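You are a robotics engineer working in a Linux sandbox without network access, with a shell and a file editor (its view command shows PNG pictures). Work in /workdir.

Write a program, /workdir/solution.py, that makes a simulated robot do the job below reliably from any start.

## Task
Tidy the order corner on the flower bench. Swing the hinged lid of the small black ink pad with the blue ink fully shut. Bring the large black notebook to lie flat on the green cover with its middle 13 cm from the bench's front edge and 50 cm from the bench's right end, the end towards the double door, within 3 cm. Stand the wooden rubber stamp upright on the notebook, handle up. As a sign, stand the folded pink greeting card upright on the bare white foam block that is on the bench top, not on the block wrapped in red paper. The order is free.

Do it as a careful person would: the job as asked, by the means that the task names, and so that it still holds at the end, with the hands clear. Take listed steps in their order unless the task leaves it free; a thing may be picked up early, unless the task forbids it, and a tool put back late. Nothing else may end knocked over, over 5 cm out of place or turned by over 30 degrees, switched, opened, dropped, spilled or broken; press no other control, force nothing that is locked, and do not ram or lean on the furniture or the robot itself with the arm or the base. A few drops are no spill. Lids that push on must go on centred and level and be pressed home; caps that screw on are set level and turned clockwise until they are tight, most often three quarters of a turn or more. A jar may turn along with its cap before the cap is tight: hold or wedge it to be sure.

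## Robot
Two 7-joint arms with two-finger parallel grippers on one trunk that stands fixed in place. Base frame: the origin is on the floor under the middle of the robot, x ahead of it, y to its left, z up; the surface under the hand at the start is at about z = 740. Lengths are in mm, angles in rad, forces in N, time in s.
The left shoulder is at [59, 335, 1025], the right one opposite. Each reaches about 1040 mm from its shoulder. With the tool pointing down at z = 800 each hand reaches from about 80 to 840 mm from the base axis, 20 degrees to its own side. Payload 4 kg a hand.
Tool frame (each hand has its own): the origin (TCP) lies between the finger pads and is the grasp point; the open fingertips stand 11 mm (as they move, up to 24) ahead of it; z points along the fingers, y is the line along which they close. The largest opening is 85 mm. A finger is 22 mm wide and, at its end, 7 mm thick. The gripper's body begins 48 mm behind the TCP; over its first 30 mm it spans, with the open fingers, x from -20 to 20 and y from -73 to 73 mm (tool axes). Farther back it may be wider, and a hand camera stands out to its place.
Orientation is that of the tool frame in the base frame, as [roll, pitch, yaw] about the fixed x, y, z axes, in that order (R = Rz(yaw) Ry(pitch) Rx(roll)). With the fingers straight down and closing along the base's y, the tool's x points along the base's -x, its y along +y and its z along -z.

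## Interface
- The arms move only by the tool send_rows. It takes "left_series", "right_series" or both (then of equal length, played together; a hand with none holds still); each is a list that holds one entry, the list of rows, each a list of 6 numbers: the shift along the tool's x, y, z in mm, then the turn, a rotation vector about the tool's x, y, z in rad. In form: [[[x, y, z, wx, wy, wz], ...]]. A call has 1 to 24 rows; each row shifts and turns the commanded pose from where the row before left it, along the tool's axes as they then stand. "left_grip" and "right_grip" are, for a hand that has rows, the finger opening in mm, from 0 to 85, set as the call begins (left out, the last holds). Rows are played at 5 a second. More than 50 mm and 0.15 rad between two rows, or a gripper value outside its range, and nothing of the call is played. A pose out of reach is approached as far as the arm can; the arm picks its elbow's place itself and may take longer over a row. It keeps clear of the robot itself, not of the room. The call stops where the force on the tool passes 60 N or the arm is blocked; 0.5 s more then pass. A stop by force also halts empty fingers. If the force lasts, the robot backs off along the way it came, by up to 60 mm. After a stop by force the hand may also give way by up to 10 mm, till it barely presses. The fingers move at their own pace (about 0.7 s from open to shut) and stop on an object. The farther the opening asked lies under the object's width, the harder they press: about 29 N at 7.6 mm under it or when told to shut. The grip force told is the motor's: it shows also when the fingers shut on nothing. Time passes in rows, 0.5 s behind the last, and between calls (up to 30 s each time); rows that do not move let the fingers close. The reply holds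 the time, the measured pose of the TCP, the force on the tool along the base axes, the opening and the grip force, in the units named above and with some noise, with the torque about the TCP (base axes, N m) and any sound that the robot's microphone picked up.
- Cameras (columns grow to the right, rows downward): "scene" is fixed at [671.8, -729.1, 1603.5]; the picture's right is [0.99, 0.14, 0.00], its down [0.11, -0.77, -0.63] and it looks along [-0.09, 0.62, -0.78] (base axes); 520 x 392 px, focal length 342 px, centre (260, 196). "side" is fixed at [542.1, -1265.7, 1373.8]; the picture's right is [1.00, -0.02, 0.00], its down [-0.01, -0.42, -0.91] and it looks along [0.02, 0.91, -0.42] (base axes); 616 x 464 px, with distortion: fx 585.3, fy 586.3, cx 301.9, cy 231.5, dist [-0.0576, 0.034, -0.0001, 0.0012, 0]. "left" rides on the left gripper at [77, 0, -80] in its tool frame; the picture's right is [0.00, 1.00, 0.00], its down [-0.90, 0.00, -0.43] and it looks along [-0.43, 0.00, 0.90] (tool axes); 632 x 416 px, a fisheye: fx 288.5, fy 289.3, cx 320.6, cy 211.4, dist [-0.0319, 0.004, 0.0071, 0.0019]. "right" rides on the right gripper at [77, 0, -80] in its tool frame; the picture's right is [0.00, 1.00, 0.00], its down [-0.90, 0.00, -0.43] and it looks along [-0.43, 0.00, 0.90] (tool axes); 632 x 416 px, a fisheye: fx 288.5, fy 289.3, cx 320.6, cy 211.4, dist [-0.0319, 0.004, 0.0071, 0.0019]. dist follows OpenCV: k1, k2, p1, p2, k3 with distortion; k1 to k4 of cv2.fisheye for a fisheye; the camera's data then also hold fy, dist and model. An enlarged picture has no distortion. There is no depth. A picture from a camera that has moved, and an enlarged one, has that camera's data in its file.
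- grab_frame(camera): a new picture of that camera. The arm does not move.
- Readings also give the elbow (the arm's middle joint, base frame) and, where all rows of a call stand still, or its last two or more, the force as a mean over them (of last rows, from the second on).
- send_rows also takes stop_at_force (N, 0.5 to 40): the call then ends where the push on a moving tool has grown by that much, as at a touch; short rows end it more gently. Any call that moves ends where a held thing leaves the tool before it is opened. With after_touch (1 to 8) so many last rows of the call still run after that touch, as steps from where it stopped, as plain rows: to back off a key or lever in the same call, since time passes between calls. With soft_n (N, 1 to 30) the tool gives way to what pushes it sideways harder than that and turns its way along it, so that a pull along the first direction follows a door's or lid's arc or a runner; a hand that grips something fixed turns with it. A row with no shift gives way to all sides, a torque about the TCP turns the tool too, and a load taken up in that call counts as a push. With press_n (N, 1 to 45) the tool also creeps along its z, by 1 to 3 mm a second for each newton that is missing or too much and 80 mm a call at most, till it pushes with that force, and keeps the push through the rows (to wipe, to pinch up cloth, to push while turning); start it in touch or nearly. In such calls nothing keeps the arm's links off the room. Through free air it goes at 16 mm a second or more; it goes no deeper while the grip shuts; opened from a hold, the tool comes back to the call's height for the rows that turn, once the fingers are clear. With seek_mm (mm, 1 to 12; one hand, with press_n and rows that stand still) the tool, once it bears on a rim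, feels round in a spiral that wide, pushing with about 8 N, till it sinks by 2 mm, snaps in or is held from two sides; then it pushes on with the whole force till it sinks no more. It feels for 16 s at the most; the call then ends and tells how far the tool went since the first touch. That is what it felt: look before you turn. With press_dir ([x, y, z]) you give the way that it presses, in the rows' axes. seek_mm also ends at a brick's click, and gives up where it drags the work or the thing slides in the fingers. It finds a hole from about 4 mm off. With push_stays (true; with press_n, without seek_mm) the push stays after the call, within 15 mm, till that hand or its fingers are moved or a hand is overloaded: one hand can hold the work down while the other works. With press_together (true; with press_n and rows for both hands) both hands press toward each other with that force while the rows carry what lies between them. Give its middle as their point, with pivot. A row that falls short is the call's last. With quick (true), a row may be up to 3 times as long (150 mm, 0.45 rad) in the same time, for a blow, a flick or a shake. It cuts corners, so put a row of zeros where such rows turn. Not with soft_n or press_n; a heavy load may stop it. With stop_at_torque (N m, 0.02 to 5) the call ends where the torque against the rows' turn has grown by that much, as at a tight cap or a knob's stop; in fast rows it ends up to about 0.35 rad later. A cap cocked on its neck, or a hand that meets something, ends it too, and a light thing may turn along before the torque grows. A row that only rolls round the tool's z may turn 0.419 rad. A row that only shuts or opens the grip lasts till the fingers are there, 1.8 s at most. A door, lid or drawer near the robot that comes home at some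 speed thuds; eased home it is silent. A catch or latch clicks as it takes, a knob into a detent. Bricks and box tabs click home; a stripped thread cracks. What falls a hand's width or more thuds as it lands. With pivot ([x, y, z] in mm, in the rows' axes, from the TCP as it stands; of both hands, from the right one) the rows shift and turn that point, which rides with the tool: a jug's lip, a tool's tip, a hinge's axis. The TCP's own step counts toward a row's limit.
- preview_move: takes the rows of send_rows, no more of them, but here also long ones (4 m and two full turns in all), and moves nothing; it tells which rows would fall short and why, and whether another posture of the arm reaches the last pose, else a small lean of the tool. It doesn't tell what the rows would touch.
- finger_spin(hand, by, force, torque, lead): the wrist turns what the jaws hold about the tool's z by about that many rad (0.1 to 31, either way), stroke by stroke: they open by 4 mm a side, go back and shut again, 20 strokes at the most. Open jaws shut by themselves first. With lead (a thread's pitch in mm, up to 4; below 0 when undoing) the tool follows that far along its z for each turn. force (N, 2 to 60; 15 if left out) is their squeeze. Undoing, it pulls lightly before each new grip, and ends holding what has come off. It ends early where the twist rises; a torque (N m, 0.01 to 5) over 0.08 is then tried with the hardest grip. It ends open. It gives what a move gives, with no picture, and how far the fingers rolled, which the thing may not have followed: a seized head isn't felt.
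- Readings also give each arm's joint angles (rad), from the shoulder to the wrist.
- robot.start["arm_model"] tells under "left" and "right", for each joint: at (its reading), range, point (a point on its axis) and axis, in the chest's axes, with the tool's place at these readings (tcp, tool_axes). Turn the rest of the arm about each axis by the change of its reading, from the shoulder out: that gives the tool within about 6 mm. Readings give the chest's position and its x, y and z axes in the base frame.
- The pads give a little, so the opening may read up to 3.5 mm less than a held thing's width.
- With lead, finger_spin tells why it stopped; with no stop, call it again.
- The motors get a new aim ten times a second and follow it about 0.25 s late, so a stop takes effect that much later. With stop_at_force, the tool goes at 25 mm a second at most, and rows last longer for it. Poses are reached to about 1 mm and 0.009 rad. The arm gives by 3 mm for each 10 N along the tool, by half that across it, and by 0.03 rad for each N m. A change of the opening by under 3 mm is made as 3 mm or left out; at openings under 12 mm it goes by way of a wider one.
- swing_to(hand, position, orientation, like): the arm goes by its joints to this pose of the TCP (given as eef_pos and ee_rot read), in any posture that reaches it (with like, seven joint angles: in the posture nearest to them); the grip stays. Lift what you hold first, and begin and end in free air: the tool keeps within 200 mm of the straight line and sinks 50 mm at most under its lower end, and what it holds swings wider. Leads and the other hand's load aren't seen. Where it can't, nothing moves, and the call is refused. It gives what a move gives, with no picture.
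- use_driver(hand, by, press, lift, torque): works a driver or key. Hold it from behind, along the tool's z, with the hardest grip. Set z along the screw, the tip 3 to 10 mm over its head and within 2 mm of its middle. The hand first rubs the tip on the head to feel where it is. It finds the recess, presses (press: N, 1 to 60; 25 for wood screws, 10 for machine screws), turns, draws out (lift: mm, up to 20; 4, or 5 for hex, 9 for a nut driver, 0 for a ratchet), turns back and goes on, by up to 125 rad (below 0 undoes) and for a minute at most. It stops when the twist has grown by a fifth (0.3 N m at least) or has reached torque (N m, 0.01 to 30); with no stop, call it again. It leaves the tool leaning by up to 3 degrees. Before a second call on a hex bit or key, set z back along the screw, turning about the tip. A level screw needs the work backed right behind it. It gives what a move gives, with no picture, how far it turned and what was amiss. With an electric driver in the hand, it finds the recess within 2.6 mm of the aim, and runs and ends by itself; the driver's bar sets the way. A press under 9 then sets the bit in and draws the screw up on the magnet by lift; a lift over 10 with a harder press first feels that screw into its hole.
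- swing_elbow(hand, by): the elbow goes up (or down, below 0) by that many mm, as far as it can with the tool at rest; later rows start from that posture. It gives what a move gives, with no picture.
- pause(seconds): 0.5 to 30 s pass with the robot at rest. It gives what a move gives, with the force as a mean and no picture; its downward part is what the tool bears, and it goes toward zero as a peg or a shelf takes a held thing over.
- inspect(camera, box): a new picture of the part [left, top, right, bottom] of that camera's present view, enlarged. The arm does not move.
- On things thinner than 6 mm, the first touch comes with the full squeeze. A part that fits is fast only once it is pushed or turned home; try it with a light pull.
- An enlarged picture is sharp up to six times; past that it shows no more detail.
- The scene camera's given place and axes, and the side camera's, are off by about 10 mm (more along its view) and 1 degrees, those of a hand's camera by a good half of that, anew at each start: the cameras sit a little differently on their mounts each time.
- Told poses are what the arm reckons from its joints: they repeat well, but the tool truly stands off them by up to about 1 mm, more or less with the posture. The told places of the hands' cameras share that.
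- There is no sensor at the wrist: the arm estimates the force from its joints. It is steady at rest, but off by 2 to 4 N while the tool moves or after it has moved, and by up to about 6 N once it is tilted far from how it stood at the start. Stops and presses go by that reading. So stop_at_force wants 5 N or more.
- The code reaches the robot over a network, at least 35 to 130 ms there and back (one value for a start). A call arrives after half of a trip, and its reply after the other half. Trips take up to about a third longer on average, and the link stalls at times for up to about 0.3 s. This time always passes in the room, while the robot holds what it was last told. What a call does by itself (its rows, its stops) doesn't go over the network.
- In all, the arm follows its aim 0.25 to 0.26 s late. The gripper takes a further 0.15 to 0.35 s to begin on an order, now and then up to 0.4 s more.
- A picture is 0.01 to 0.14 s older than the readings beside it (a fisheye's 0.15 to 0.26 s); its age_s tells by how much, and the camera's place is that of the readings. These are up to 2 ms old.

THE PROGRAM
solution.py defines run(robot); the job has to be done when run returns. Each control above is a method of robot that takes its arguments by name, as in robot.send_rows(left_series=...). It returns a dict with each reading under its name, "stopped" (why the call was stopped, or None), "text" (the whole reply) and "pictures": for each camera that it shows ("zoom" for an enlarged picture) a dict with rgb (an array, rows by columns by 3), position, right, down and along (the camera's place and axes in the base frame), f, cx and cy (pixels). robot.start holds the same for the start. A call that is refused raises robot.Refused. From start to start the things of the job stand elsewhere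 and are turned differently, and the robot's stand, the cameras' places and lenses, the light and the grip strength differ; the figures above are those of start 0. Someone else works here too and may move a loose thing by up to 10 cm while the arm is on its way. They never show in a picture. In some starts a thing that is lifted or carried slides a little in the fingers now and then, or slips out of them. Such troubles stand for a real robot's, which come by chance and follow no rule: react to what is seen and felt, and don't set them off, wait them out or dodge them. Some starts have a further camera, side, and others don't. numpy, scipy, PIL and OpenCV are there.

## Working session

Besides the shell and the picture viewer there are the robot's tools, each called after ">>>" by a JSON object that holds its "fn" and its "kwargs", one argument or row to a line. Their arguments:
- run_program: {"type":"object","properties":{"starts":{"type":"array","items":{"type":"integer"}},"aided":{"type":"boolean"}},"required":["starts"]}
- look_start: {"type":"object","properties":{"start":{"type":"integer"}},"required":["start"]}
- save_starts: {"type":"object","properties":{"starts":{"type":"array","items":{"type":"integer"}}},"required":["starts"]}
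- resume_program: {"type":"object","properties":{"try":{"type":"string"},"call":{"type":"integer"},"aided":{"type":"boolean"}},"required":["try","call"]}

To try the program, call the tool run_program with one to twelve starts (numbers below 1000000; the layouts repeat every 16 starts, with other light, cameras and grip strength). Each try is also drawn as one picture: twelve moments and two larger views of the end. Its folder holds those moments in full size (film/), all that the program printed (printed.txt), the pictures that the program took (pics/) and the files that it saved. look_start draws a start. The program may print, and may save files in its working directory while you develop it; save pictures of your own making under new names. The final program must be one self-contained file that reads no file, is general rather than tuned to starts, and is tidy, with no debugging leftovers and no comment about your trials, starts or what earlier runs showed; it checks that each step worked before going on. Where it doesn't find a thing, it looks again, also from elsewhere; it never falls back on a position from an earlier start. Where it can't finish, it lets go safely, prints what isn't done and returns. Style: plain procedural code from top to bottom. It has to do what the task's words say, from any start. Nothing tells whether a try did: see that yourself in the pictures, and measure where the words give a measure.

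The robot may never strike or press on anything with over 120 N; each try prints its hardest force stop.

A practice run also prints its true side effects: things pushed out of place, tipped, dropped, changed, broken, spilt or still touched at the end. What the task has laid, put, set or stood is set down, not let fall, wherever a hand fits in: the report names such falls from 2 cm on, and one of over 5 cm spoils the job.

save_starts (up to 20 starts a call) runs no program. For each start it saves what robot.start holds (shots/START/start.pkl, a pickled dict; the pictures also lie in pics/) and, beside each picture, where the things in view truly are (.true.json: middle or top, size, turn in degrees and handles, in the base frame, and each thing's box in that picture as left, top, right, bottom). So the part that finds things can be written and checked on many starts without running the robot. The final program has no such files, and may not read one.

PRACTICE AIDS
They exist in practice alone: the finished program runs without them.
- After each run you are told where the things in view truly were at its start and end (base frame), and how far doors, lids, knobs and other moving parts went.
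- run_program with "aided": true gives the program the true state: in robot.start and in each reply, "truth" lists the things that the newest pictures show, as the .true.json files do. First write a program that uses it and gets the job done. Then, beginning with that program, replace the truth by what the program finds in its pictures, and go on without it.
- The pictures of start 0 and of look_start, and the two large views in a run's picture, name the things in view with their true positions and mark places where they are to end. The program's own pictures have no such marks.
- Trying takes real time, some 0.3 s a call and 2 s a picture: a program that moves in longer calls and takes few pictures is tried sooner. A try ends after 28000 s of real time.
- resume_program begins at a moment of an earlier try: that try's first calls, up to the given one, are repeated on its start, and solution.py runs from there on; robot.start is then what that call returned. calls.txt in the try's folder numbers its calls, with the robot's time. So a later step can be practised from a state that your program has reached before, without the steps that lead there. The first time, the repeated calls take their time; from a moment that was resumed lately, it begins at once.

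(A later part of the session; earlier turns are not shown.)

```bash
cd /workdir && cat p2_see.py
```

```text
# ---------------------------------------------------------------- cameras

def project(view, points):
    local = (np.asarray(points, float) - view["pose"][:3, 3]) @ view["pose"][:3, :3]
    radius = np.hypot(local[..., 0], local[..., 1]) + 1e-9
    angle = np.minimum(np.arctan2(radius, local[..., 2]), 1.5)
    bent = angle * np.polyval([*view["dist"][::-1], 1], angle ** 2)
    return local[..., :2] * (bent / radius)[..., None] * view["focal"] + view["centre"]


def cast(view, pixels, height):
    """Where the rays of these pixels meet a level plane; far away if they do not."""
    flat = (np.asarray(pixels, float) - view["centre"]) / view["focal"]
    bent = np.hypot(flat[..., 0], flat[..., 1]) + 1e-9
    angle = bent
    for _ in range(5):
        angle = bent / np.polyval([*view["dist"][::-1], 1], angle ** 2)
    rays = np.concatenate([flat * (np.sin(angle) / bent)[..., None], np.cos(angle)[..., None]], axis=-1)
    rays = rays @ view["pose"][:3, :3].T
    return view["pose"][:3, 3] + rays * ((height - view["pose"][2, 3]) / np.minimum(rays[..., 2], -1e-3))[..., None]


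def picture(hand):
    """A picture from a hand's camera, with masks of its lens circle and of where the arms may be."""
    shot = call("grab_frame", camera=hand)["pictures"][hand]
    told = shift(*shot["position"])
    told[:3, :3] = Rotation.from_matrix(np.column_stack([shot["right"], shot["down"], shot["along"]])).as_matrix()
    view = {"hand": hand, "rgb": np.asarray(shot["rgb"], np.float32), "told": told, "dist": np.array(shot["dist"]),
            "focal": np.array([shot["f"], shot["fy"]]), "centre": np.array([shot["cx"], shot["cy"]])}
    view = mounted(view, W["mount"][hand])
    view["pixels"] = np.dstack(np.indices(view["rgb"].shape[:2])[::-1])
    view["lens"] = np.linalg.norm((view["pixels"] - view["centre"]) / view["focal"], axis=-1) < 1.05
    arms = np.zeros(view["lens"].shape, np.uint8)
    around = np.array([(x, y, z) for x in (-1, 0, 1) for y in (-1, 0, 1) for z in (-1, 0, 1) if x or y or z])
    around = around / np.linalg.norm(around, axis=1, keepdims=True)
    for side in HANDS:
        centres, radii = arm_balls(side, joints_of(side)[None], gap_of(side))
        for centre, radius in list(zip(centres[0], radii))[:13 if side == hand else None]:
            if (centre - told[:3, 3]) @ told[:3, 2] > 0:
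                rim = project(view, centre + around * (1.15 * radius + 7))
                cv2.fillConvexPoly(arms, cv2.convexHull(rim.astype(np.int32)), 1)
    view["arms"] = arms > 0
    return view


def mounted(view, mount):
    """The view with its camera shifted (mm) and turned (mm at a distance of 300) on its mount."""
    return dict(view, pose=view["told"] @ shift(*mount[:3]) @ spin(mount[3:] / 300))


def from_above(view, corner, size):
    """The view as a map of the bench top at 1 mm a pixel, rows along x, and where that map is valid."""
    grid = np.dstack([*np.indices(size), np.zeros(size)])
    pixels = project(view, apply(corner, grid)).astype(np.float32)
    valid = cv2.remap((view["lens"] & ~view["arms"]).astype(np.float32), pixels, None, cv2.INTER_LINEAR) > 0.99
    return cv2.remap(view["rgb"], pixels, None, cv2.INTER_LINEAR), valid


def cover_mask(top):
    red, green, blue = cv2.split(cv2.GaussianBlur(top, (0, 0), 5))
    return (green * green > 1.4 * red * blue) & (green > 1.08 * red) & (green > 1.08 * blue)


def matched_patches(views, reach_mm, half=32):
    """Pairs of pixels (view, view, pixel, pixel) that show the same patch of the cover's pattern."""
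    corner = shift(280, np.mean([view["pose"][1, 3] for view in views]) - 340, TABLE)
    maps, pairs, edge = [], [], half + reach_mm
    for view in views:
        top, valid = from_above(view, corner, (520, 680))
        grey = np.log(top[..., 0] + top[..., 1] + 30)
        usable = cv2.blur((valid & cover_mask(top)).astype(np.float32), (2 * half + 1,) * 2) > 0.96
        maps.append((cv2.GaussianBlur(grey, (0, 0), 1) - cv2.GaussianBlur(grey, (0, 0), 12), usable))
    for i, j in zip(*np.triu_indices(len(views), 1)):
        for x, y in np.argwhere((maps[i][1] & maps[j][1])[edge:-edge:28, edge:-edge:28]) * 28 + edge:
            likeness = cv2.matchTemplate(maps[j][0][x - edge:x + edge + 1, y - edge:y + edge + 1],
                                         maps[i][0][x - half:x + half + 1, y - half:y + half + 1],
                                         cv2.TM_CCOEFF_NORMED)
            u, v = np.unravel_index(likeness.argmax(), likeness.shape)
            if likeness[u, v] > 0.6 and 0 < min(u, v) and max(u, v) < 2 * reach_mm:
                fine = [(c - a) / (4 * b - 2 * a - 2 * c + 1e-9)
                        for a, b, c in (likeness[u - 1:u + 2, v], likeness[u, v - 1:v + 2])]
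                found = (x + u + fine[0] - reach_mm, y + v + fine[1] - reach_mm, 0)
                pairs.append((i, j, *project(views[i], apply(corner, (x, y, 0))),
                              *project(views[j], apply(corner, found))))
    return np.array(pairs).reshape(-1, 6)


def mount_misfit(mount, views, pairs):
    places = np.zeros((2, len(pairs), 3))
    for i, view in enumerate(views):
        for k in (0, 1):
            rows = pairs[:, k] == i
            places[k, rows] = cast(mounted(view, mount), pairs[rows, 2 + 2 * k:4 + 2 * k], TABLE)
    return np.r_[(places[0] - places[1])[:, :2].ravel(), mount / 10]


def calibrate(hand, views):
    """Find how the camera sits on its mount, and its colour cast, from overlapping views of the cover."""
    mount = np.zeros(6)
    for reach_mm in (28, 12, 5):
        pairs = matched_patches([mounted(view, mount) for view in views], reach_mm)
        if len(pairs) < 15:
            return False
        for scale in (4, 1):
            result = least_squares(mount_misfit, mount, args=(views, pairs), loss="cauchy", f_scale=scale)
            mount = result.x
    agreeing = pairs[np.hypot(*result.fun[:-6].reshape(-1, 2).T) < 1.2]
    if len(agreeing) < 0.8 * len(pairs) or len(np.unique(agreeing[:, :2], axis=0)) < 3:
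        return False
    colours = [cv2.blur(views[int(i)]["rgb"], (21, 21))[int(v), int(u)] for i, _, u, v, _, _ in agreeing[::3]]
    W["gain"][hand] = (COVER_COLOUR / np.median([c / c[1] for c in colours], axis=0)).astype(np.float32)
    W["mount"][hand] = mount
    return True


def colours(hand, rgb):
    """Hue in degrees, saturation and brightness, with the camera's colour cast taken out."""
    return cv2.split(cv2.cvtColor(rgb * W["gain"][hand] / 255, cv2.COLOR_RGB2HSV))


def opened(mask, width):
    disc = cv2.getStructuringElement(cv2.MORPH_ELLIPSE, (width, width))
    return cv2.morphologyEx(mask.astype(np.uint8), cv2.MORPH_OPEN, disc) > 0


def rough_bench(views):
    """The frame of the green cover's front right corner, x into the bench and y along it."""
    corner, green = shift(250, -750, TABLE), False
    for view in views:
        top, valid = from_above(view, corner, (560, 1300))
        green = green | (valid & cover_mask(top))
    _, labels, stats, _ = cv2.connectedComponentsWithStats(opened(green, 25).astype(np.uint8))
    spots = np.argwhere((labels > 0) & (stats[labels, cv2.CC_STAT_AREA] > 20000))
    require(len(spots) > 100000, "the green cover is not in view")
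    box = cv2.boxPoints(cv2.minAreaRect(spots.astype(np.float32)))
    front = box[np.argsort(box[:, 0])[:2]]
    right, left = front[np.argsort(front[:, 1])]
    return corner @ shift(*right) @ turn("z", np.degrees(np.arctan2(*(right - left) * (1, -1))))


def rim_edge(brown, valid):
    """Points (along, across) where the brown rim ends, going up the rows from the cover's side."""
    points = []
    for column in range(0, brown.shape[1] - 8, 8):
        profile = brown[:, column:column + 8].mean(axis=1) > 0.5
        rows = np.flatnonzero(np.convolve(profile, np.ones(4), "same") == 4)
        if len(rows) and valid[:, column:column + 8].all():
            outside = np.flatnonzero(~profile[:rows[-1]])
            if len(outside) and 5 < rows[-1] - outside[-1] < 22:
                points.append((column + 3.5, outside[-1] + 0.5))
    return points


def measure_bench(views):
    """The frame of the bench's front right corner, from the outer edges of its wooden rim."""
    corner = rough_bench(views) @ shift(-40, -40)
    front, end = [], []
    for view in views:
        top, valid = from_above(view, corner, (340, 920))
        hue, saturation, _ = colours(view["hand"], cv2.GaussianBlur(top, (0, 0), 0.8))
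        brown = (hue > 8) & (hue < 32) & (saturation > 0.36)
        front += rim_edge(brown[:60], valid[:60])
        end += rim_edge(brown.T[:60], valid.T[:60])
    require(len(front) > 30 and len(end) > 12, "the bench's edges are not in view")
    front, end = np.array(front), np.array(end)
    x, y, slope = least_squares(
        lambda p: np.r_[front[:, 1] - p[0] + p[2] * (front[:, 0] - p[1]), end[:, 1] - p[1] - p[2] * (end[:, 0] - p[0])],
        [np.median(front[:, 1]), np.median(end[:, 1]), 0], loss="cauchy", x_scale=(1, 1, 0.003)).x
    return corner @ shift(x, y) @ turn("z", np.degrees(slope))


# ---------------------------------------------------------------- finding things by their outlines

def polygon(corners, pieces=6):
    corners = np.array(corners, float)
    return np.concatenate([np.linspace(a, b, pieces, endpoint=False)
                           for a, b in zip(corners, np.roll(corners, -1, axis=0))])


def box_faces(x, y, bottom, top):
    ring = [(-x / 2, -y / 2), (x / 2, -y / 2), (x / 2, y / 2), (-x / 2, y / 2)]
    sides = [[(*a, bottom), (*b, bottom), (*b, top), (*a, top)] for a, b in zip(ring, ring[1:] + ring[:1])]
    return [polygon(face) for face in sides + [[(*a, top) for a in ring]]]


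def card_panel(side):
    """A panel's frame: the origin at the foot of the spine, x towards its free edge."""
    return shift(SPINE) @ turn("z", side * CARD_HALF_ANGLE)


def stamp_faces():
    profile = [(8.5, 18), (8, 35), (16, 57), (15, 69), (7.5, 78)]
    section = [(r, 0, z) for r, z in profile] + [(-r, 0, z) for r, z in profile[::-1]]
    circle = np.linspace(0, 2 * np.pi, 16, endpoint=False)
    return (box_faces(62, 32, 1, 18) + [apply(turn("z", angle), section) for angle in range(0, 180, 30)]
            + [np.column_stack([r * np.cos(circle), r * np.sin(circle), np.full(16, z)]) for r, z in profile[2:]])


def lid_faces(angle):
    return [apply(shift(*HINGE) @ turn("y", angle) @ shift(-36), face) for face in box_faces(72, 110, 0, 8)]


def foot(name, pose):
    """The height of a thing's lowest point."""
    return apply(pose, np.concatenate(FACES[name]))[:, 2].min() if lean_of(pose) > 1 else pose[2, 3]


def at_rest(name, tipped):
    """The pose of a thing that lies, tipped in this way, around the origin on the plane z = 0."""
    pose = tipped @ shift(z=-SIZE[name][2] / 2)
    return shift(z=-foot(name, pose)) @ pose


FACES = {
    "card": [apply(card_panel(side), polygon([(0, 0, 0), (CARD_WIDTH, 0, 0), (CARD_WIDTH, 0, CARD_HEIGHT),
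                                              (0, 0, CARD_HEIGHT)], 10)) for side in (-1, 1)],
    "stamp": stamp_faces(),
    "notebook": box_faces(150, 210, 0, 13),
    "foam": box_faces(120, 133, 0, 46),
    "pad": box_faces(72, 110, 0, 22),
    "ink": [polygon([(-31, -50, 12), (31, -50, 12), (31, 50, 12), (-31, 50, 12)])],
}
LABELLED_FACES = FACES["stamp"][0:4:2]     # the stamp's long sides bear labels, which look grey in the shade
FALLEN = {
    "card": [at_rest("card", turn("x", 90) @ turn("z", CARD_HALF_ANGLE)), at_rest("card", turn("y", 90))],
    "stamp": [at_rest("stamp", turn("x", 90)), at_rest("stamp", turn("y", 108))],
}


def evidence(view, name):
    """Per pixel: above 0 where it looks like the thing, below 0 where not, 0 where it cannot be told."""
    if name in view:
        return view[name]
    hue, saturation, value = colours(view["hand"], cv2.GaussianBlur(view["rgb"], (0, 0), 0.7))
    depth, length, _ = np.moveaxis(on_bench(cast(view, view["pixels"], TABLE)), -1, 0)
    cover = (depth > 12) & (depth < COVER_DEPTH) & (length > 16) & (length < COVER_LENGTH)
    plain = cover | ((length > COVER_LENGTH + 30) | ((depth < 0) & (length > 100)))
    grey = (saturation < 0.22) | (saturation * value < 0.035)
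    pink = ((hue > 325) | (hue < 2)) & (saturation > 0.24) & (saturation < 0.7) & (value * saturation > 0.05)
    unknown = ~view["lens"] | (view["arms"] & grey)
    dot = int(1500 / (view["pose"][2, 3] - TABLE)) | 1
    if name == "card":
        like = pink
    elif name == "stamp":
        wood = np.where(value > 0.25, np.abs(hue - 37) < 13, (np.abs(hue - 36) < 9) & (value > 0.07))
        wood &= (saturation > 0.27) & (saturation < 0.74)
        rubber = ((hue > 345) | (hue < 25)) & (saturation > 0.45) & (value > 0.1) & cover
        label = ~opened(~((saturation < 0.3) & (value > 0.62) & cover), 2 * dot + 1)
        like, unknown = opened(wood | rubber | label, dot + 2), unknown | label
    elif name == "ink":
        like = (hue > 210) & (hue < 250) & (saturation > 0.35) & (value > 0.2)
    elif name == "foam":
        like = (saturation < 0.2) & (value > 0.68)
        unknown, plain = unknown | pink | ((saturation < 0.3) & ~like), True
    else:
        like = opened(grey & (value > 0.13), dot)
        unknown = unknown | ~cover
    for other, pose in W["things"].items():
        if name in ("notebook", "pad") and other in ("stamp", "card"):
            unknown = unknown | (outline(view, FACES[other], pose, 3) & ~like)
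        if name == "ink" and other == "pad":
            unknown = unknown | (outline(view, lid_faces(W["lid angle"]), pose, 3) & ~like)
        if name == other == "stamp":
            unknown = unknown | (outline(view, LABELLED_FACES, pose, 1) & (saturation < 0.3) & ~like)
    view[name] = np.where(unknown, 0, np.where(like, np.where(plain, 1, 0.5), -1)).astype(np.float32)
    return view[name]


def drawn(view, faces, pose):
    """The faces as a small mask, and the part of the picture that it lies on."""
    pixels = project(view, apply(pose, np.concatenate(faces)))
    limit = view["lens"].shape[::-1]
    low = np.clip(pixels.min(axis=0), 0, np.subtract(limit, 1)).astype(int)
    high = np.clip(pixels.max(axis=0) + 2, low + 1, limit).astype(int)
    mask = np.zeros((high - low)[::-1], np.uint8)
    corners, first = np.round((pixels - low) * 8).astype(np.int32), 0
    for face in faces:
        cv2.fillPoly(mask, [corners[first:first + len(face)]], 1, shift=3)
        first += len(face)
    return mask > 0, np.s_[low[1]:high[1], low[0]:high[0]]


def outline(view, faces, pose, grown=0):
    mask = np.zeros(view["lens"].shape, np.uint8)
    small, part = drawn(view, faces, pose)
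    mask[part] = small
    return cv2.dilate(mask, np.ones((3, 3), np.uint8), iterations=grown) > 0


def overlap(name, views, pose):
    total = 0.0
    for view in views:
        mask, part = drawn(view, FACES[name], pose)
        total += evidence(view, name)[part][mask].sum()
    return total


def likeness(name, views, pose):
    """From 0 to 1: how well the thing at this pose fills its outline and ends at it; -1 if it is hidden."""
    filled = inside = spilt = ring = 0
    for view in views:
        signs, shape = evidence(view, name), outline(view, FACES[name], pose)
        band = outline(view, FACES[name], pose, 7) & ~outline(view, FACES[name], pose, 2)
        core = cv2.erode(shape.astype(np.uint8), np.ones((3, 3), np.uint8)) > 0
        filled, inside = filled + (signs[core] > 0).sum(), inside + (signs[core] != 0).sum()
        spilt, ring = spilt + (signs[band] == 1).sum(), ring + (np.abs(signs[band]) == 1).sum()
    return -1.0 if inside < 120 or ring < 60 else filled / inside * (1 - spilt / ring)


def climb(score, count, step, finest):
    """The numbers, starting from zeros, at which the score is highest."""
    moves = np.vstack([np.eye(count)] + [np.eye(count)[i] + sign * np.eye(count)[j]
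                                        for i in range(count) for j in range(i) for sign in (-1, 1)])
    best = np.zeros(count)
    top = score(best)
    for _ in range(40):
        before = top
        for change in np.vstack([moves, -moves]) * step:
            value = score(best + change)
            if value > top:
                best, top = best + change, value
        if top == before:
            step /= 2
        if step < finest:
            break
    return best


def fit(name, views, pose, step=4.0, finest=0.5, askew=False):
    """Slide and turn a resting thing to where its outline fits best; one that may lie askew is also raised and tipped."""
    centre = middle(name, pose)
    cost = sum(outline(view, FACES[name], pose).sum() for view in views) / 800 if askew else 0

    def placed(p):
        x, y, about_z, z, about_x, about_y = np.r_[p, 0, 0, 0][:6]
        turned = spin(np.array([about_x, about_y, about_z]) * 2 / max(SIZE[name][:2]))
        return shift(*(centre + (x, y, z))) @ turned @ shift(*-centre) @ pose

    return placed(climb(lambda p: overlap(name, views, placed(p)) - cost * np.linalg.norm(p[3:]),
                        6 if askew else 3, step, finest))


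def support(name, point):
    """The height of what a card or stamp rests on at this place."""
    for below in ("foam", "notebook", "pad") if name in FALLEN else ():
        if below in W["things"] and box_distance((*point[:2], TABLE + 5), *thing_box(below)) < 0:
            return TABLE + SIZE[below][2]
    return TABLE


def may_be_at(name, point):
    """Whether a point is on the part of the bench where that thing can be."""
    depth, length, _ = on_bench(point)
    nearest, farthest = {"foam": (280, 680), "card": (-40, 620)}.get(name, (-30, COVER_DEPTH + 10))
    return nearest < depth < farthest and -30 < length < BENCH_LENGTH + 40


def sightings(name, view):
    """Centres of the picture's largest blobs that may be the thing, as pixels."""
    _, _, stats, centres = cv2.connectedComponentsWithStats((evidence(view, name) > 0).astype(np.uint8))
    found = []
    for area, pixel in zip(stats[1:, cv2.CC_STAT_AREA], centres[1:]):
        point = cast(view, pixel, TABLE + SIZE[name][2] / 2)
        seen = area * (np.linalg.norm(point - view["pose"][:3, 3]) / view["focal"][0]) ** 2
        face = np.prod(sorted(SIZE[name])[1:])
        if 0.1 * face < seen < 2 * face and may_be_at(name, point):
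            found.append((-seen, tuple(pixel)))
    return [pixel for _, pixel in sorted(found)[:3]]


def detect(name, views, rests=(np.eye(4),)):
    """The best fitting pose of a thing anywhere in the views, and its likeness."""
    guesses = []
    for view in views:
        for pixel in sightings(name, view):
            for rest in rests:
                height = middle(name, rest)[2]
                floor = support(name, cast(view, pixel, TABLE + height))
                x, y, _ = cast(view, pixel, floor + height)
                circle = 360 if name == "card" or fallen(rest) else 180
                for heading in range(0, circle, 30):
                    pose = fit(name, [view], shift(x, y, floor) @ turn("z", heading) @ rest, 12.0, 5.0)
                    if may_be_at(name, middle(name, pose)):
                        guesses.append((overlap(name, views, pose), len(guesses), pose))
    best = (None, 0.0)
    for _, _, pose in sorted(guesses, reverse=True)[:6]:
        pose = fit(name, views, pose)
        pose = fit(name, views, shift(z=support(name, middle(name, pose)) - foot(name, pose)) @ pose, 2.0)
        if fallen(pose):
            pose = fit(name, views, pose, askew=True)
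        if may_be_at(name, middle(name, pose)):
            best = max(best, (pose, likeness(name, views, pose)), key=lambda entry: entry[1])
    return best


def open_lid(views, pose):
    """The ink pad's pose with its x axis towards the black lid, and how far that lid stands open."""
    options = [(pad, angle) for pad in (pose, pose @ turn("z", 180)) for angle in range(50, 151, 10)]
    darkness = np.zeros(len(options))
    for view in views:
        _, saturation, value = colours(view["hand"], cv2.blur(view["rgb"], (5, 5)))
        black = np.where((saturation * value < 0.04) & (value < 0.45), 1, -1) * (view["lens"] & ~view["arms"])
        darkness += [black[outline(view, lid_faces(angle), pad)].sum() for pad, angle in options]
    return options[np.argmax(darkness)]
```

```bash
cd /workdir && cat p3_jobs.py
```

```text
def right_way_up(views, pose):
    """A fallen card's pose, turned end for end if need be: the greeting is on the panel at -y."""
    def lettering(card, side):
        panel, dark, seen = card @ card_panel(side), 0, 0
        middle_part = [polygon([(18, 0, 35), (87, 0, 35), (87, 0, 113), (18, 0, 113)])]
        for view in views:
            towards = view["pose"][:3, 3] - apply(panel, (52, 0, 74))
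            if side * panel[:3, 1] @ towards > 0.35 * np.linalg.norm(towards):
                red = view["rgb"][outline(view, middle_part, panel) & ~view["arms"] & view["lens"], 0]
                dark, seen = dark + (red < 0.7 * np.median(np.r_[red, 0])).sum(), seen + len(red)
        return dark / seen - 0.008 if seen > 200 else 0.0

    flipped = pose @ shift(z=CARD_HEIGHT) @ turn("x", 180)
    return pose if lettering(pose, -1) >= lettering(pose, 1) else flipped


# ---------------------------------------------------------------- looking

def guise(name):
    """An open ink pad is known by its ink."""
    return "ink" if name == "pad" and W["lid angle"] else name


def still_there(name, views):
    """Refit a thing at its last place. False if it is no longer there."""
    before = W["things"][name]
    pose = fit(guise(name), views, before, askew=fallen(before))
    distance, angle = apart(before, pose)
    if distance > 20 or angle > 15 or likeness(guise(name), views, pose) < GOOD_FIT:
        return False
    if any(0 <= likeness(guise(name), [view], pose) < 0.4 for view in views):
        return False
    W["things"][name] = pose
    return True


def recognise_pad(views):
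    """Fit the ink pad, open by its ink or, once its hinge side is known, with its lid down."""
    pose, alike = detect("ink", views)
    if alike >= GOOD_FIT:
        for _ in range(2):
            W["things"]["pad"], W["lid angle"] = open_lid(views, pose)
            for view in views:
                del view["ink"]
            pose = W["things"]["pad"] = fit("ink", views, W["things"]["pad"])
        W["lid felt shut"] = False
    elif "pad" in W["things"]:
        pose, alike = detect("pad", views)
        if alike >= GOOD_FIT:
            W["things"]["pad"] = min((pose, pose @ turn("z", 180)), key=lambda pad: apart(pad, W["things"]["pad"])[1])
            W["lid angle"] = 0
    return alike >= GOOD_FIT


def recognise(name, views):
    """Fit a thing anywhere in the views, also fallen over, and note where it is."""
    if name == "pad":
        return recognise_pad(views)
    pose, alike = detect(name, views)
    if name in FALLEN and alike < 0.95:
        lying, lying_alike = detect(name, views, FALLEN[name])
        if lying_alike > alike + 0.03:
            pose, alike = right_way_up(views, lying) if name == "card" else lying, lying_alike
    if alike >= GOOD_FIT:
        W["things"][name] = pose
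    return alike >= GOOD_FIT


def survey():
    """Calibrate both hand cameras over the cover, then measure the bench and find the things."""
    W["bench"] = rough_bench([picture(hand) for hand in HANDS])
    tour = [(146, 0, 240, 0, 0), (106, 60, 260, 0, -20), (126, 0, 220, 110, 0), (80, -40, 205, 170, 0),
            (160, 50, 210, 60, -10), (110, -40, 230, 220, 0), (140, -60, 210, 20, -15), (110, 70, 220, 140, -10)]
    views = {}
    for hand, length, inwards in (("right", 220, 1), ("left", 690, -1)):
        views[hand] = []
        for depth, aside, height, heading, tilt in tour:
            place = W["bench"] @ shift(depth, length + inwards * aside, height)
            place_hand(hand, [place @ shift(z=up) @ pointing(heading, tilt) for up in (0, 25)], np.array([0, 2]))
            views[hand].append(picture(hand))
            if len(views[hand]) >= 4 and calibrate(hand, views[hand]):
                break
        require(hand in W["gain"], f"the {hand} camera could not be calibrated")
        views[hand] = [mounted(view, W["mount"][hand]) for view in views[hand]]
    W["bench"] = measure_bench(views["right"] + views["left"])
    for name in ("foam", "pad", "notebook", "stamp", "card"):
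        for hand in HANDS[::-1] if name in ("pad", "stamp") else HANDS:
            if recognise(name, views[hand][:4]):
                break
    return True


def hand_for(point):
    """The hand on this point's side."""
    return HANDS[int(point[1] < -110)]


def look_at(point, earlier=()):
    """A picture of a point, taken by a free hand from another side than the earlier ones."""
    hand = hand_for(point)
    if W["at work"]:
        hand = other_hand(W["at work"])
    elif offset(pose_of(other_hand(hand)), shift(*point)) < min(200, offset(pose_of(hand), shift(*point))):
        hand = other_hand(hand)
    poses = [raised(shift(*point) @ pointing(heading, tilt, roll) @ shift(z=-distance))
             for heading in range(0, 360, 30) for tilt, roll, distance in
             ((0, 0, 230), (25, 0, 230), (35, 180, 230), (50, 180, 330))]
    cameras = np.array([apply(pose, (77, 0, -80)) for pose in poses])
    costs = np.linalg.norm(cameras - point, axis=1) / 150
    for view in earlier:
        costs += np.maximum(0, 300 - np.linalg.norm(cameras - view["pose"][:3, 3], axis=1)) / 50
    place_hand(hand, poses, costs)
    return picture(hand)


def watch(hand, point):
    """Have the idle hand look at a point from its own side, well out of the other's way."""
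    inwards = -1 if hand == "left" else 1
    poses = [raised(shift(*point) @ pointing(inwards * heading, tilt, roll) @ shift(z=-distance))
             for heading in (45, 60, 75, 90) for tilt, roll in ((55, 180), (65, 180), (50, 0)) for distance in (420, 480)]
    place_hand(hand, poses, np.array([abs(pose[1, 3] - point[1]) < 280 for pose in poses]) * 2.0)


def find(name):
    """A thing's pose: seen at its last place, or from other sides, or in a search along the bench."""
    views = []
    if name in W["things"]:
        place = middle(name, W["things"][name])
        for _ in range(4):
            views.append(look_at(place, views))
            if still_there(name, views) if len(views) == 1 else recognise(name, views[-2:]):
                return W["things"][name]
    for depth, length in ((170, 1000), (170, 750), (420, 850), (170, 480), (170, 180)):
        place = apply(W["bench"], (depth, length, 40))
        views = [look_at(place)]
        if recognise(name, views + [look_at(place, views)]):
            return W["things"][name]
    raise RuntimeError(f"the {name} is not to be seen")


def rests_on(name, below):
    """Whether a thing stands upright near the middle of another's top."""
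    local = np.linalg.inv(W["things"][below]) @ W["things"][name]
    return lean_of(local) < 5 and abs(local[2, 3] - SIZE[below][2]) < 6 and np.linalg.norm(local[:2, 3]) < 25


# ---------------------------------------------------------------- reaching, carrying and setting down

def fine(path, count):
    return [pose for a, b in zip(path, path[1:]) for pose in line(a, b, count)]


def descent(tool):
    """The way from a safe height to a tool pose, ending along the fingers."""
    return [raised(shift(z=40) @ tool @ shift(z=-85)), tool @ shift(z=-85), tool]


def approach(hand, name, contact):
    """Lead the hand down to a pose given in a thing's frame, in stages, checking on the thing at each."""
    W["at work"] = hand
    for short in (None, 85, 55, 28, 0):
        if short is not None:
            reach(hand, [W["things"][name] @ contact @ shift(z=-short)], 5, stop_at_force=8)
        views = [picture(side) for side in HANDS if side == hand or name == "card"]
        require(still_there(name, views), f"the {name} is not where it was")


def back_off(hand):
    away = pose_of(hand) @ shift(z=-80)
    move(hand, [away], 10)
    move(hand, [raised(away)])
    W["at work"] = None


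def get_ready(name, plan, watched):
    """Bring a hand to the start of its best way, the other watching. Gives the hand and the way."""
    first = "left" if name == "card" else hand_for(W["things"][name][:3, 3])
    for hand, watching in ((first, True), (first, False), (other_hand(first), False)):
        if watching:
            watch(other_hand(hand), watched)
        else:
            park(other_hand(hand))
        joints, costs, ways = plan(hand)
        if np.isfinite(costs).any():
            set_grip(hand, OPENING[name])
            return hand, ways[travel(hand, joints, costs)]
    raise RuntimeError(f"no hand can get at the {name}")


def plan_stroke(hand, name, strokes, penalties):
    """Postures, costs and strokes for pushing a thing with shut fingers. Strokes are in its frame."""
    tools = [[W["things"][name] @ pose for pose in stroke] for stroke in strokes]
    paths = np.array([fine(descent(path[0]) + path[1:], 4) for path in tools])
    index, joints = postures(hand, np.array([descent(path[0])[0] for path in tools]))
    _, costs = follow(hand, joints, paths[index], 0.0, touched=name, held=name)
    return joints, costs + np.array(penalties)[index], [strokes[i] for i in index]


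def grasps(name):
    """Tool poses in a thing's frame by which it can be held, and a penalty for each."""
    pose = W["things"][name]
    if name == "stamp" and not fallen(pose):
        return [(shift(z=54) @ pointing(heading, tilt), tilt / 20) for heading in range(0, 360, 30) for tilt in (0, 20)]
    if name == "stamp":
        return [(shift(z=61) @ pointing(heading, tilt, roll) @ shift(z=-13), tilt / 60)
                for heading in range(0, 360, 90) for tilt in (40, 55, 70, 90, 115) for roll in (0, 180)]
    if fallen(pose):
        side = max((-1, 1), key=lambda side: (pose @ card_panel(side))[2, 0])
        holds = [(20, 122), (35, 120), (50, 116), (70, 110), (90, 108), (60, 76), (85, 76)]
        holds += [(180 - tilt, CARD_HEIGHT - height) for tilt, height in holds]
        return [(card_panel(side) @ shift(84, 2 * side, height) @ pointing(180, tilt, roll), tilt / 100)
                for tilt, height in holds for roll in (0, 180)]
    holds = [(0, 80, 24, 0.6), (15, 80, 24, 0.4), (25, 82, 25, 0.2), (35, 82, 27, 0.0), (45, 82, 30, 0.0),
             (60, 84, 34, 0.4), (75, 86, 40, 0.8), (90, 86, 45, 1.0)]
    holds = [(180, *hold) for hold in holds] + [(0, 12, 82, 20, 1.0), (0, 25, 84, 12, 2.5)]
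    return [(card_panel(side) @ shift(along, 0, CARD_HEIGHT - depth) @ pointing(heading, tilt, roll),
             penalty + 0.4 * (roll == 0))
            for side in (-1, 1) for roll in (0, 180) for heading, tilt, along, depth, penalty in holds]


def carry_path(name, start, goal, count=16):
    """Poses of a carried thing, from over its start to over its goal, low above what lies between."""
    boxes = [tray_box()] + [thing_box(other) for other in W["things"] if other != name]
    centre, corners, path = shift(z=SIZE[name][2] / 2), np.concatenate(FACES[name]), []
    for pose in [start @ centre] + line(start @ centre, goal @ centre, count):
        points = apply(pose @ np.linalg.inv(centre), corners)
        floor = max([TABLE] + [frame[2, 3] + high[2] for frame, low, high in boxes
                               if box_distance(points * (1, 1, 0) + (0, 0, frame[2, 3]), frame, low, high).min() < 40])
        path.append(shift(z=floor + CARRY_HEIGHT[name] - points[:, 2].min()) @ pose @ np.linalg.inv(centre))
    return path


def next_leg(path):
    """The first part of a carrying path: short, and ending before a step up onto something high."""
    leg = path[:1 + len(path) // (int(offset(path[0], path[-1]) / 170) + 1)]
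    for i in range(1, len(leg)):
        if leg[i][2, 3] - leg[i - 1][2, 3] > 20 and offset(leg[0], leg[i - 1]) > 40:
            return leg[:i]
    return leg


def standing(name, place, heading):
    return shift(*place) @ turn("z", heading) @ shift(-4 if name == "card" else 0)


def top_of(name):
    return apply(W["things"][name], (0, 0, SIZE[name][2]))


def free_spots(name, shunned):
    """Three places on the front of the bench, well apart, that are near a thing and have room around them."""
    spots = apply(W["bench"], [(depth, length, 0) for depth in (110, 160, 210, 260) for length in range(100, 1001, 30)])
    boxes = [thing_box(other) for other in W["things"] if other != name] + list(shunned)
    room = np.min([box_distance(spots, *box) for box in boxes + room_boxes()], axis=0)
    costs, chosen = np.linalg.norm(spots - W["things"][name][:3, 3], axis=1) + 20 * np.maximum(90 - room, 0), []
    for _ in range(3):
        chosen.append(spots[np.argmin(costs)])
        costs[np.linalg.norm(spots - chosen[-1], axis=1) < 110] = np.inf
    return chosen


def destinations(name, below, shunned):
    """Lists of (pose, penalty) to set a thing down in, best kind first: on the thing below, stood aside, laid aside."""
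    start = W["things"][name]
    if below:
        yield [(standing(name, top_of(below), heading_of(start) + by), abs(by) / 200) for by in range(-170, 171, 20)]
    spots = list(enumerate(free_spots(name, shunned)))
    yield [(standing(name, spot, heading), rank + abs(heading - 180) / 20 * (name == "card"))
           for rank, spot in spots for heading in range(0, 360, 30)]
    if fallen(start):
        x, y, _ = start[:3, 0 if name == "card" else 2]
        lying = turn("z", -np.degrees(np.arctan2(y, x))) @ shift(*-start[:3, 3]) @ start
        yield [(shift(*spot) @ turn("z", heading) @ at_rest(name, lying), rank + abs(heading - 210) / 20)
               for rank, spot in spots for heading in range(120, 301, 30)]


def plan_transfer(hand, name, below, shunned):
    """Postures, costs and (grasp, goal) pairs for taking a thing to the best kind of destination within reach."""
    start, gap = W["things"][name], OPENING[name]
    holds, penalties = map(np.array, zip(*grasps(name)))
    descents = [descent(start @ hold) for hold in holds]
    hold, joints = postures(hand, np.array([path[0] for path in descents]))
    gripping, costs = follow(hand, joints, np.array([fine(path, 3) for path in descents])[hold], gap, touched=name)
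    for choices in destinations(name, below, shunned) if np.isfinite(costs).any() else ():
        carries = np.array([carry_path(name, start, goal) + [goal] for goal, _ in choices])
        pick, goal = np.nonzero(np.isfinite(costs)[:, None] & np.ones(len(choices), bool))
        paths = carries[goal] @ holds[hold[pick], None]
        paths = np.concatenate([paths, paths[:, -1:] @ shift(z=-40), paths[:, -1:] @ shift(z=-80)], axis=1)
        table = np.full((len(joints), len(choices)), np.inf)
        table[pick, goal] = follow(hand, gripping[pick], paths, gap, touched=name, held=name)[1]
        table += (costs + penalties[hold])[:, None] + [penalty for _, penalty in choices]
        if np.isfinite(table).any():
            return joints, table.min(axis=1), list(zip(holds[hold], carries[table.argmin(axis=1), -1]))
    return joints, costs + np.inf, []


def holds_it(hand, name):
    return HOLD[name][0] < gap_of(hand) < HOLD[name][1]


def hold_now(hand, name, hold, views):
    """The tool's pose in the held thing's frame, which may have slid and swivelled between the pads."""
    require(holds_it(hand, name), f"the {name} is not in the fingers")
    tool = pose_of(hand)
    W["things"][name] = tool @ np.linalg.inv(hold)
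    areas = [max(300, outline(view, FACES[name], W["things"][name]).sum()) for view in views]

    def placed(p):
        return tool @ shift(p[0], p[1] / 3, p[2]) @ turn("y", p[3]) @ turn("z", p[4] / 2) @ np.linalg.inv(hold)

    def score(p):
        return sum(overlap(name, [view], placed(p)) / area for view, area in zip(views, areas)) - np.linalg.norm(p) / 350

    pose = placed(climb(score, 5, 4.0, 0.5))
    require(likeness(name, views, pose) > 0.6, f"the {name} is not seen in the fingers")
    W["things"][name] = pose
    return np.linalg.inv(pose) @ tool


def let_go(hand, name, tool):
    """Lower a held thing until it bears or the tool is at this pose, and open the fingers."""
    move(hand, [tool], 2.5, stop_at_force=6)
    set_grip(hand, OPENING[name] + 4)
    W["held"] = None


def carry(hand, name, hold, goal, below):
    """Bring a held thing over its goal in short legs, seeing after each how it hangs, and set it down."""
    lowered = False
    for _ in range(14):
        if gap_of(hand) > HOLD[name][1]:    # it has slid and is wedged askew: lift it clear
            reach(hand, [shift(z=CARRY_HEIGHT[name]) @ pose_of(hand)], 5)
        views = [picture(side) for side in HANDS]
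        hold = hold_now(hand, name, hold, views)
        if below and not lowered and offset(W["things"][name], goal) < 30:
            place = top_of(below)
            if not still_there(below, views):
                find(below)
            goal = shift(*(top_of(below) - place)) @ goal
        error = np.linalg.inv(goal) @ W["things"][name]
        if offset(W["things"][name], goal) > 12 or lean_of(error) > 8 or abs(heading_of(error)) > 20:
            reach(hand, [pose @ hold for pose in next_leg(carry_path(name, W["things"][name], goal))], 12)
            lowered = False
        elif not lowered:
            move(hand, [shift(z=9) @ goal @ hold], 4, stop_at_force=6)
            lowered = True
        else:
            let_go(hand, name, shift(z=-2) @ goal @ hold)
            W["things"][name] = goal
            return
    raise RuntimeError(f"the {name} does not come to rest over its place")


def transfer(name, below=None, shunned=()):
    """Take the card or the stamp and stand it on another thing or, failing that, put it aside for a better grip."""
    hand, (hold, goal) = get_ready(name, lambda side: plan_transfer(side, name, below, shunned), top_of(below or name))
    approach(hand, name, hold)
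    set_grip(hand, 0)
    W["held"] = name
    require(holds_it(hand, name), f"the fingers did not close well on the {name}")
    start = W["things"][name]
    hold = np.linalg.inv(start) @ pose_of(hand)
    reach(hand, [carry_path(name, start, start, 1)[0] @ hold], 6)
    carry(hand, name, hold, goal, below if below and offset(goal, W["things"][below]) < 10 else None)
    back_off(hand)


def withdraw():
    """After a trouble, set down what is still held and draw the working hand back."""
    hand, name = W["at work"], W["held"]
    if hand and name:
        call("pause", seconds=0.5)
        if gap_of(hand) > HOLD[name][0]:
            let_go(hand, name, shift(z=-80) @ pose_of(hand))
        W["held"] = None
    if hand:
        back_off(hand)


# ---------------------------------------------------------------- the jobs: each gives True if it sees its work done

def shut_lid():
    pad = find("pad")
    if W["lid felt shut"]:
        return True
    widest = min(150, max(110, W["lid angle"]) + 15 * W["troubles"])
    edge = apply(turn("y", widest), (-SIZE["pad"][0], 0, 0))
    sweep = [(edge[0] + 38, edge[2] - 16)] + LID_SWEEP
    strokes = [[shift(*HINGE) @ shift(behind, 0, above) @ pointing(*lean) @ shift(z=-TIP) for behind, above in sweep]
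               for lean in ((0, 0), (0, 12), (20, 0), (-20, 0))]
    hand, stroke = get_ready("pad", lambda side: plan_stroke(side, "pad", strokes, (0, 1.5, 2, 2)), pad[:3, 3])
    approach(hand, "pad", stroke[0])
    path = [W["things"]["pad"] @ pose for pose in stroke]
    reach(hand, path[1:], 4, stop_at_force=12)
    touched = move(hand, [shift(z=-14) @ path[-1]], 0.7, stop_at_force=6)
    fingertips = apply(pose_of(hand), [(-11, 0, TIP), (11, 0, TIP)])[:, 2].min()
    require(touched and abs(fingertips - TABLE - SIZE["pad"][2]) < 2.5, "the lid was not felt shut")
    W["lid angle"], W["lid felt shut"] = 0, True
    back_off(hand)
    return False


def stand_card():
    find("foam")
    find("card")
    if rests_on("card", "foam"):
        return True
    transfer("card", "foam")
    return False


def room_beside(name, notebooks):
    """The least distance on the bench top between a thing and the notebook at these poses."""
    if name not in W["things"]:
        return np.inf
    shadow = apply(W["things"][name], np.concatenate(FACES[name])) * (1, 1, 0) + (0, 0, TABLE)
    return min(box_distance(shadow, pose, (-80, -105, -200), (80, 105, 200)).min() for pose in notebooks)


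def lay_notebook():
    notebook = find("notebook")
    asked = apply(W["bench"], (*NOTEBOOK_PLACE, 0))
    goals = [shift(*(asked - notebook[:3, 3])) @ shift(x, y) @ notebook for x, y in ((0, 0), (-3, 8), (-6, 16))]
    goal = max(goals, key=lambda pose: min(room_beside("pad", [pose]), 4))
    loaded = "stamp" in W["things"] and rests_on("stamp", "notebook")
    if apart(notebook, goal)[0] < 9 or loaded and np.linalg.norm(notebook[:3, 3] - asked) < 22:
        return True
    way = [notebook] + line(notebook, goal, 8)
    find("stamp")
    if room_beside("stamp", way) < 6:
        transfer("stamp", shunned=[(pose, *thing_box("notebook")[1:]) for pose in way])
        return False
    slide = np.linalg.inv(notebook) @ goal
    leans = [(heading, 0) for heading in range(0, 360, 30)]
    strokes = [[pose @ shift(z=SIZE["notebook"][2] + TIP + 8) @ pointing(*lean) for pose in (np.eye(4), slide)]
               for lean in leans]
    hand, stroke = get_ready("notebook", lambda side: plan_stroke(side, "notebook", strokes, np.zeros(12)), asked)
    approach(hand, "notebook", stroke[0])
    touched = move(hand, [shift(z=-16) @ pose_of(hand)], 2, stop_at_force=6)
    require(touched and abs(pose_of(hand)[2, 3] - TIP - top_of("notebook")[2]) < 5, "the notebook was not felt")
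    move(hand, [pose_of(hand)], press_n=12)
    slide = shift(*(goal - W["things"]["notebook"])[:3, 3])
    end = slide @ pose_of(hand)
    stopped = move(hand, [end], 9, press_n=12) or move(hand, [end], 2, press_n=12)
    W["things"]["notebook"] = slide @ W["things"]["notebook"]
    require(not stopped, f"the notebook did not slide: {stopped}")
    back_off(hand)
    return False


def stand_stamp():
    if not lay_notebook():
        return False
    find("stamp")
    if rests_on("stamp", "notebook"):
        return True
    transfer("stamp", "notebook")
    return False


def attempt(step, *arguments):
    """Run a step and give its answer. After a trouble, say what it was and give None."""
    try:
        return step(*arguments)
    except (RuntimeError, W["robot"].Refused) as trouble:
        print(f"{step.__name__}: {trouble}")
        W["troubles"] += 1
        return None


def park_both():
    for hand in HANDS + HANDS[:1]:
        attempt(park, hand)


def persist(job):
    """Repeat a job until it sees its work done. Gives how often it had to act, or None if it gave up."""
    W["troubles"] = 0
    for count in range(6):
        done = attempt(job)
        if done:
            return count
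        if done is None:
            attempt(withdraw)
            if W["troubles"] > 1:
                park_both()
    return None


def work():
    """Go round the jobs until a round finds nothing to do. Gives those that are not done."""
    jobs = {"shut the ink pad's lid": shut_lid, "stand the card on the foam block": stand_card,
            "lay the notebook in its place": lay_notebook, "stand the stamp on the notebook": stand_stamp}
    if persist(survey) is None:
        return list(jobs)
    for _ in range(3):
        counts = {words: persist(job) for words, job in jobs.items()}
        if all(count == 0 for count in counts.values()):
            break
    park_both()
    return [words for words, count in counts.items() if count is None]


def run(robot):
    W.clear()
    W.update({"robot": robot, "reading": dict(robot.start), "things": {}, "gain": {},
              "lid angle": 0, "lid felt shut": False,
              "arm": {hand: arm_model(robot.start, hand) for hand in HANDS},
              "mount": {hand: np.zeros(6) for hand in HANDS},
              "at work": None, "held": None, "troubles": 0, "dice": np.random.default_rng(0)})
    left = work()
    print("Not done: " + "; ".join(left) if left else "All done.")
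```

```bash
cd /workdir && cat p4_dev.py p5_drop.py off.py ev.py dr.sh; ls runs | tail -30
```

```text
# ================= practice logging (not part of the final program)
import pickle as _pk, time as _tm
_LOG = open("trace.txt", "w"); _VIEWS = []; _TRUE = {}; _N = [0]
_NAMES = {"greeting card": "card", "rubber stamp": "stamp", "notebook": "notebook", "foam block": "foam", "ink pad": "pad", "ink pad lid": "lid"}
def _log(*a):
    print("%6.1f #%d" % (W["reading"]["t"], _N[0]), *a, file=_LOG, flush=True)
def _p(pose):
    return "None" if pose is None else "(%.1f %.1f %.1f h%.0f l%.0f)" % (*pose[:3, 3], heading_of(pose), lean_of(pose))
_call = call
def call(control, **a):
    _N[0] += 1
    r = _call(control, **a)
    for t in r.get("truth", []) or []:
        if t["name"] in _NAMES:
            n = _NAMES[t["name"]]; now = (*np.round(t["centre"]), round(t.get("yaw", 0)), round(t.get("tilt", 0) or 0), t.get("now"))
            if n not in _TRUE or np.abs(np.array(now[:5]) - _TRUE[n][:5]).max() > 1.5:
                _log("     TRUE", n, [float(v) for v in now[:5]], now[5] or ""); _TRUE[n] = now
    if control != "grab_frame":
        h = a.get("hand") or ("left" if "left_series" in a else "right" if "right_series" in a else None)
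        ex = [l for l in r["text"].split("\n") if not l.startswith(("left_", "right_", "t:", "chest")) and "joints allow" not in l and l.strip()]
        if h and (control != "swing_to" or ex):
            _log("  ", control, h, len(a.get(h + "_series", [[]])[0]), {k: v for k, v in a.items() if k in ("stop_at_force", "press_n", h + "_grip")}, r[h + "_eef_pos"], "F", r[h + "_ft_force"], "gap", r[h + "_finger_gap"], "STOP " + str(r["stopped"])[:60] if r["stopped"] else "", [e[:110] for e in ex] or "")
    return r
_picture = picture
def picture(hand):
    v = _picture(hand); v["n"] = len(_VIEWS)
    _VIEWS.append({"hand": hand, "rgb": v["rgb"].astype(np.uint8), "told": v["told"], "dist": v["dist"], "focal": v["focal"], "centre": v["centre"], "arms": np.packbits(v["arms"]), "reading": {k: x for k, x in W["reading"].items() if k not in ("pictures", "text")}, "things": dict(W["things"]), "lid": W["lid angle"]})
    return v
def _wrap(name, say):
    f = globals()[name]
    def g(*a, **k):
        t0 = _tm.process_time(); r = f(*a, **k); s = say(r, *a, **k)
        if s: _log(name, s, "[%.1fs]" % (_tm.process_time() - t0) if _tm.process_time() - t0 > 1.5 else "")
        return r
    g.__name__ = name; globals()[name] = g
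_ids = lambda vs: [v["n"] for v in vs]
_LIKE = [None]
_likeness = likeness
def likeness(name, views, pose):
    r = _likeness(name, views, pose); _LIKE[0] = (r, pose); return r
_wrap("still_there", lambda r, n, vs: f"{n} {_ids(vs)} {r} {[round(float(_likeness(guise(n), [v], W['things'][n])), 2) for v in vs]} " + _p(W["things"][n]))
_wrap("detect", lambda r, n, vs, rests=(0,): f"{n} {_ids(vs)} rests{len(rests)} {r[1]:.2f} {_p(r[0])}")
_wrap("open_lid", lambda r, vs, p: f"{_p(r[0])} {r[1]}")
_wrap("calibrate", lambda r, h, vs: f"{h} {r} {W['mount'][h].round(1)}")
_wrap("measure_bench", lambda r, vs: _p(r) + " %.2f" % heading_of(r))
_wrap("rough_bench", lambda r, vs: _p(r))
_wrap("hold_now", lambda r, h, n, hold, vs: f"{n} {_ids(vs)} {_LIKE[0][0]:.2f} {_p(W['things'][n])} slid {(np.linalg.inv(r) @ hold)[:3, 3].round(1)} {apart(r, hold)[1]:.1f}deg")
_wrap("travel", lambda r, h, g, c: f"{h} to {W['reading'][h + '_eef_pos']} q {np.round(joints_of(h), 2).tolist()} cost {c[r]:.1f} of {np.isfinite(c).sum()}")
_wrap("plan_transfer", lambda r, h, n, p, f: f"{h} {n} {np.isfinite(r[1]).sum()} ways")
_wrap("get_ready", lambda r, n, p, w: f"{n} {r[0]} " + (f"hold {r[1][0][:3, 3].round(0)} z {r[1][0][:3, 2].round(2)} x {r[1][0][:3, 0].round(2)} goal {_p(r[1][1])}" if n in HOLD else ""))
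_wrap("attempt", lambda r, s, *a: f"{s.__name__} -> {r}" if not a else "")
_require = require
def require(c, trouble):
    if not c: _log("!!!! TROUBLE", trouble, "like %.2f" % _LIKE[0][0] if _LIKE[0] else "")
    _require(c, trouble)
_run = run
def run(robot):
    try:
        _run(robot)
        print("t=%.0f calls=%d pictures=%d" % (W["reading"]["t"], _N[0], len(_VIEWS)))
    finally:
        _pk.dump({"views": _VIEWS, "W": {k: v for k, v in W.items() if k not in ("robot", "reading", "dice")}}, open("views.pkl", "wb"))

# practice harness: let go of each thing once, somewhere on its way
_reach = reach; _DROP = {}
def reach(hand, path, step=25.0, **options):
    name = W.get("held")
    if name and step == 12 and len(path) > 1:
        if name not in _DROP:
            rng = np.random.default_rng(int(abs(W["bench"][0, 3] * 1e4)) + len(name)); _DROP[name] = [rng.uniform(20, 330 if name == "card" else 250), rng]
        d = _DROP[name]
        if d[0] is not None:
            for i in range(1, len(path)):
                d[0] -= offset(path[i - 1], path[i])
                if d[0] < 0:
                    d[0] = None; _reach(hand, path[:i], step); _log("PRACTICE DROP", name)
                    set_grip(hand, 9 if name == "card" else 40)
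                    side = pose_of(hand)[:3, 1] * d[1].choice([-1, 1]) * (1, 1, 0)
                    move(hand, [shift(*(side * (50 if name == "card" else 62))) @ pose_of(hand)], 25)
                    move(hand, [shift(z=40) @ pose_of(hand)], 25); set_grip(hand, 0)
                    raise RuntimeError("practice drop")
    _reach(hand, path, step, **options)
import pickle,time,sys
exec(open('/workdir/p1_base.py').read()+open('/workdir/p2_see.py').read()+open('/workdir/p3_jobs.py').read())
from mont import mont
D={}
def load(d):
    D.update(pickle.load(open(d+'/views.pkl','rb'))); W.update(D['W']); W['dice']=np.random.default_rng(0); W['troubles']=0
def V(n):
    s=D['views'][n]; v=dict(s); v['rgb']=s['rgb'].astype(np.float32); sh=v['rgb'].shape[:2]
    v=mounted(v,W['mount'][v['hand']]); v['pixels']=np.dstack(np.indices(sh)[::-1])
    v['lens']=np.linalg.norm((v['pixels']-v['centre'])/v['focal'],axis=-1)<1.05
    v['arms']=np.unpackbits(s['arms'])[:sh[0]*sh[1]].reshape(sh)>0
    W['reading']=dict(s['reading']); W['things']=dict(s['things']); W['lid angle']=s['lid'] if not isinstance(s['lid'],str) else 110
    for k in('reading','things','lid'): v.pop(k)
    return v
def over(name,v,pose,plain=False):
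    e=evidence(v,name); im=v['rgb'].copy()*1.2
    if not plain: im[e==0]*=0.5; im[e>0]=im[e>0]*0.6+[0,100,100]
    if pose is not None:
        o=outline(v,FACES[name],pose).astype(np.uint8); im[(cv2.dilate(o,np.ones((3,3)))-o)>0]=[255,0,0]
    im=np.ascontiguousarray(np.clip(im,0,255).astype(np.uint8)[...,::-1]); cv2.putText(im,str(v.get('n','')),(5,18),0,0.6,(0,255,255),2)
    return im
if __name__=='__main__':
    load(sys.argv[1]); ims=[]
    for a in sys.argv[3:]:
        name,n=a.split(':'); v=V(int(n)); v['n']=n
        if name=='raw': ims.append(np.ascontiguousarray(v['rgb'].astype(np.uint8)[...,::-1])); continue
        pose=W['things'].get('pad' if name=='ink' else name)
        if n and int(n)+1<len(D['views']): 
            for k in (1,2):
                q=D['views'][min(int(n)+k,len(D['views'])-1)]['things'].get('pad' if name=='ink' else name)
                if q is not None and pose is not None and likeness(name,[v],q)>likeness(name,[v],pose): pose=q
        if pose is not None: print(a,round(likeness(name,[v],pose),2))
        ims.append(over(name,v,pose))
    mont(ims,sys.argv[2],min(3,len(ims)))
# events in the traces of a run: troubles, slides, true jumps
import sys,re,glob
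for d in sorted(glob.glob('runs/%s_*'%sys.argv[1]),key=lambda s:int(s.split('start')[1])):
    out=[]; last=''
    for l in open(d+'/trace.txt'):
        l=re.sub(' +',' ',l.strip())
        m=re.search(r'hold_now (\w+) .*? ([\d.]+) (\(.*\)) slid \[(.*)\] ([\d.]+)deg',l)
        if m:
            s=[float(x) for x in m[4].split()]
            if max(map(abs,s))>6 or float(m[5])>4 or float(m[2])<0.8: out.append(l[:120])
        elif 'TROUBLE' in l or ' False [' in l and 'still_there pad' not in l and 'attempt' not in l or 'calibrate' in l and 'False' in l or ' 0 ways' in l: out.append(l[:130])
        elif 'detect' in l and float(l.split()[0])>90 or 'detect' in l and 'rests1' in l and float(re.search(r'rests1 (\S+)',l)[1])<0.88: out.append(l[:110])
        elif 'STOP' in l and "'stop_at_force': 6" not in l: out.append(l[:150])
    print('==',d); print(*out[:int(sys.argv[2]) if len(sys.argv)>2 else 14],sep='\n') if out else 0
# what followed the practice drops
for d in runs/$1_*; do echo == $d; sed -n '/PRACTICE DROP/,$p' $d/trace.txt | grep "TRUE \(card\|stamp\)\|get_ready \(card\|stamp\)\|TROUBLE\|DROP" | awk '/TRUE/{t=$0; next} /get_ready/{if(t)print t; t=""} {print}' | sed -e 's/  */ /g' -e 's/get_ready/GR/' -e 's/ z \[.*\] goal/ goal/' | cut -d' ' -f4- | cut -c1-100 | grep -v DROP | head -${2:-10}; done
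009_start6
009_start7
010_start100
010_start101
010_start102
010_start103
010_start104
010_start105
010_start106
010_start107
010_start108
010_start109
010_start110
010_start111
011_start101
012_start101
013_start101
013_start103
013_start104
013_start106
013_start107
013_start111
014_start103
014_start104
014_start106
014_start111
014_start112
014_start113
014_start114
014_start115
```

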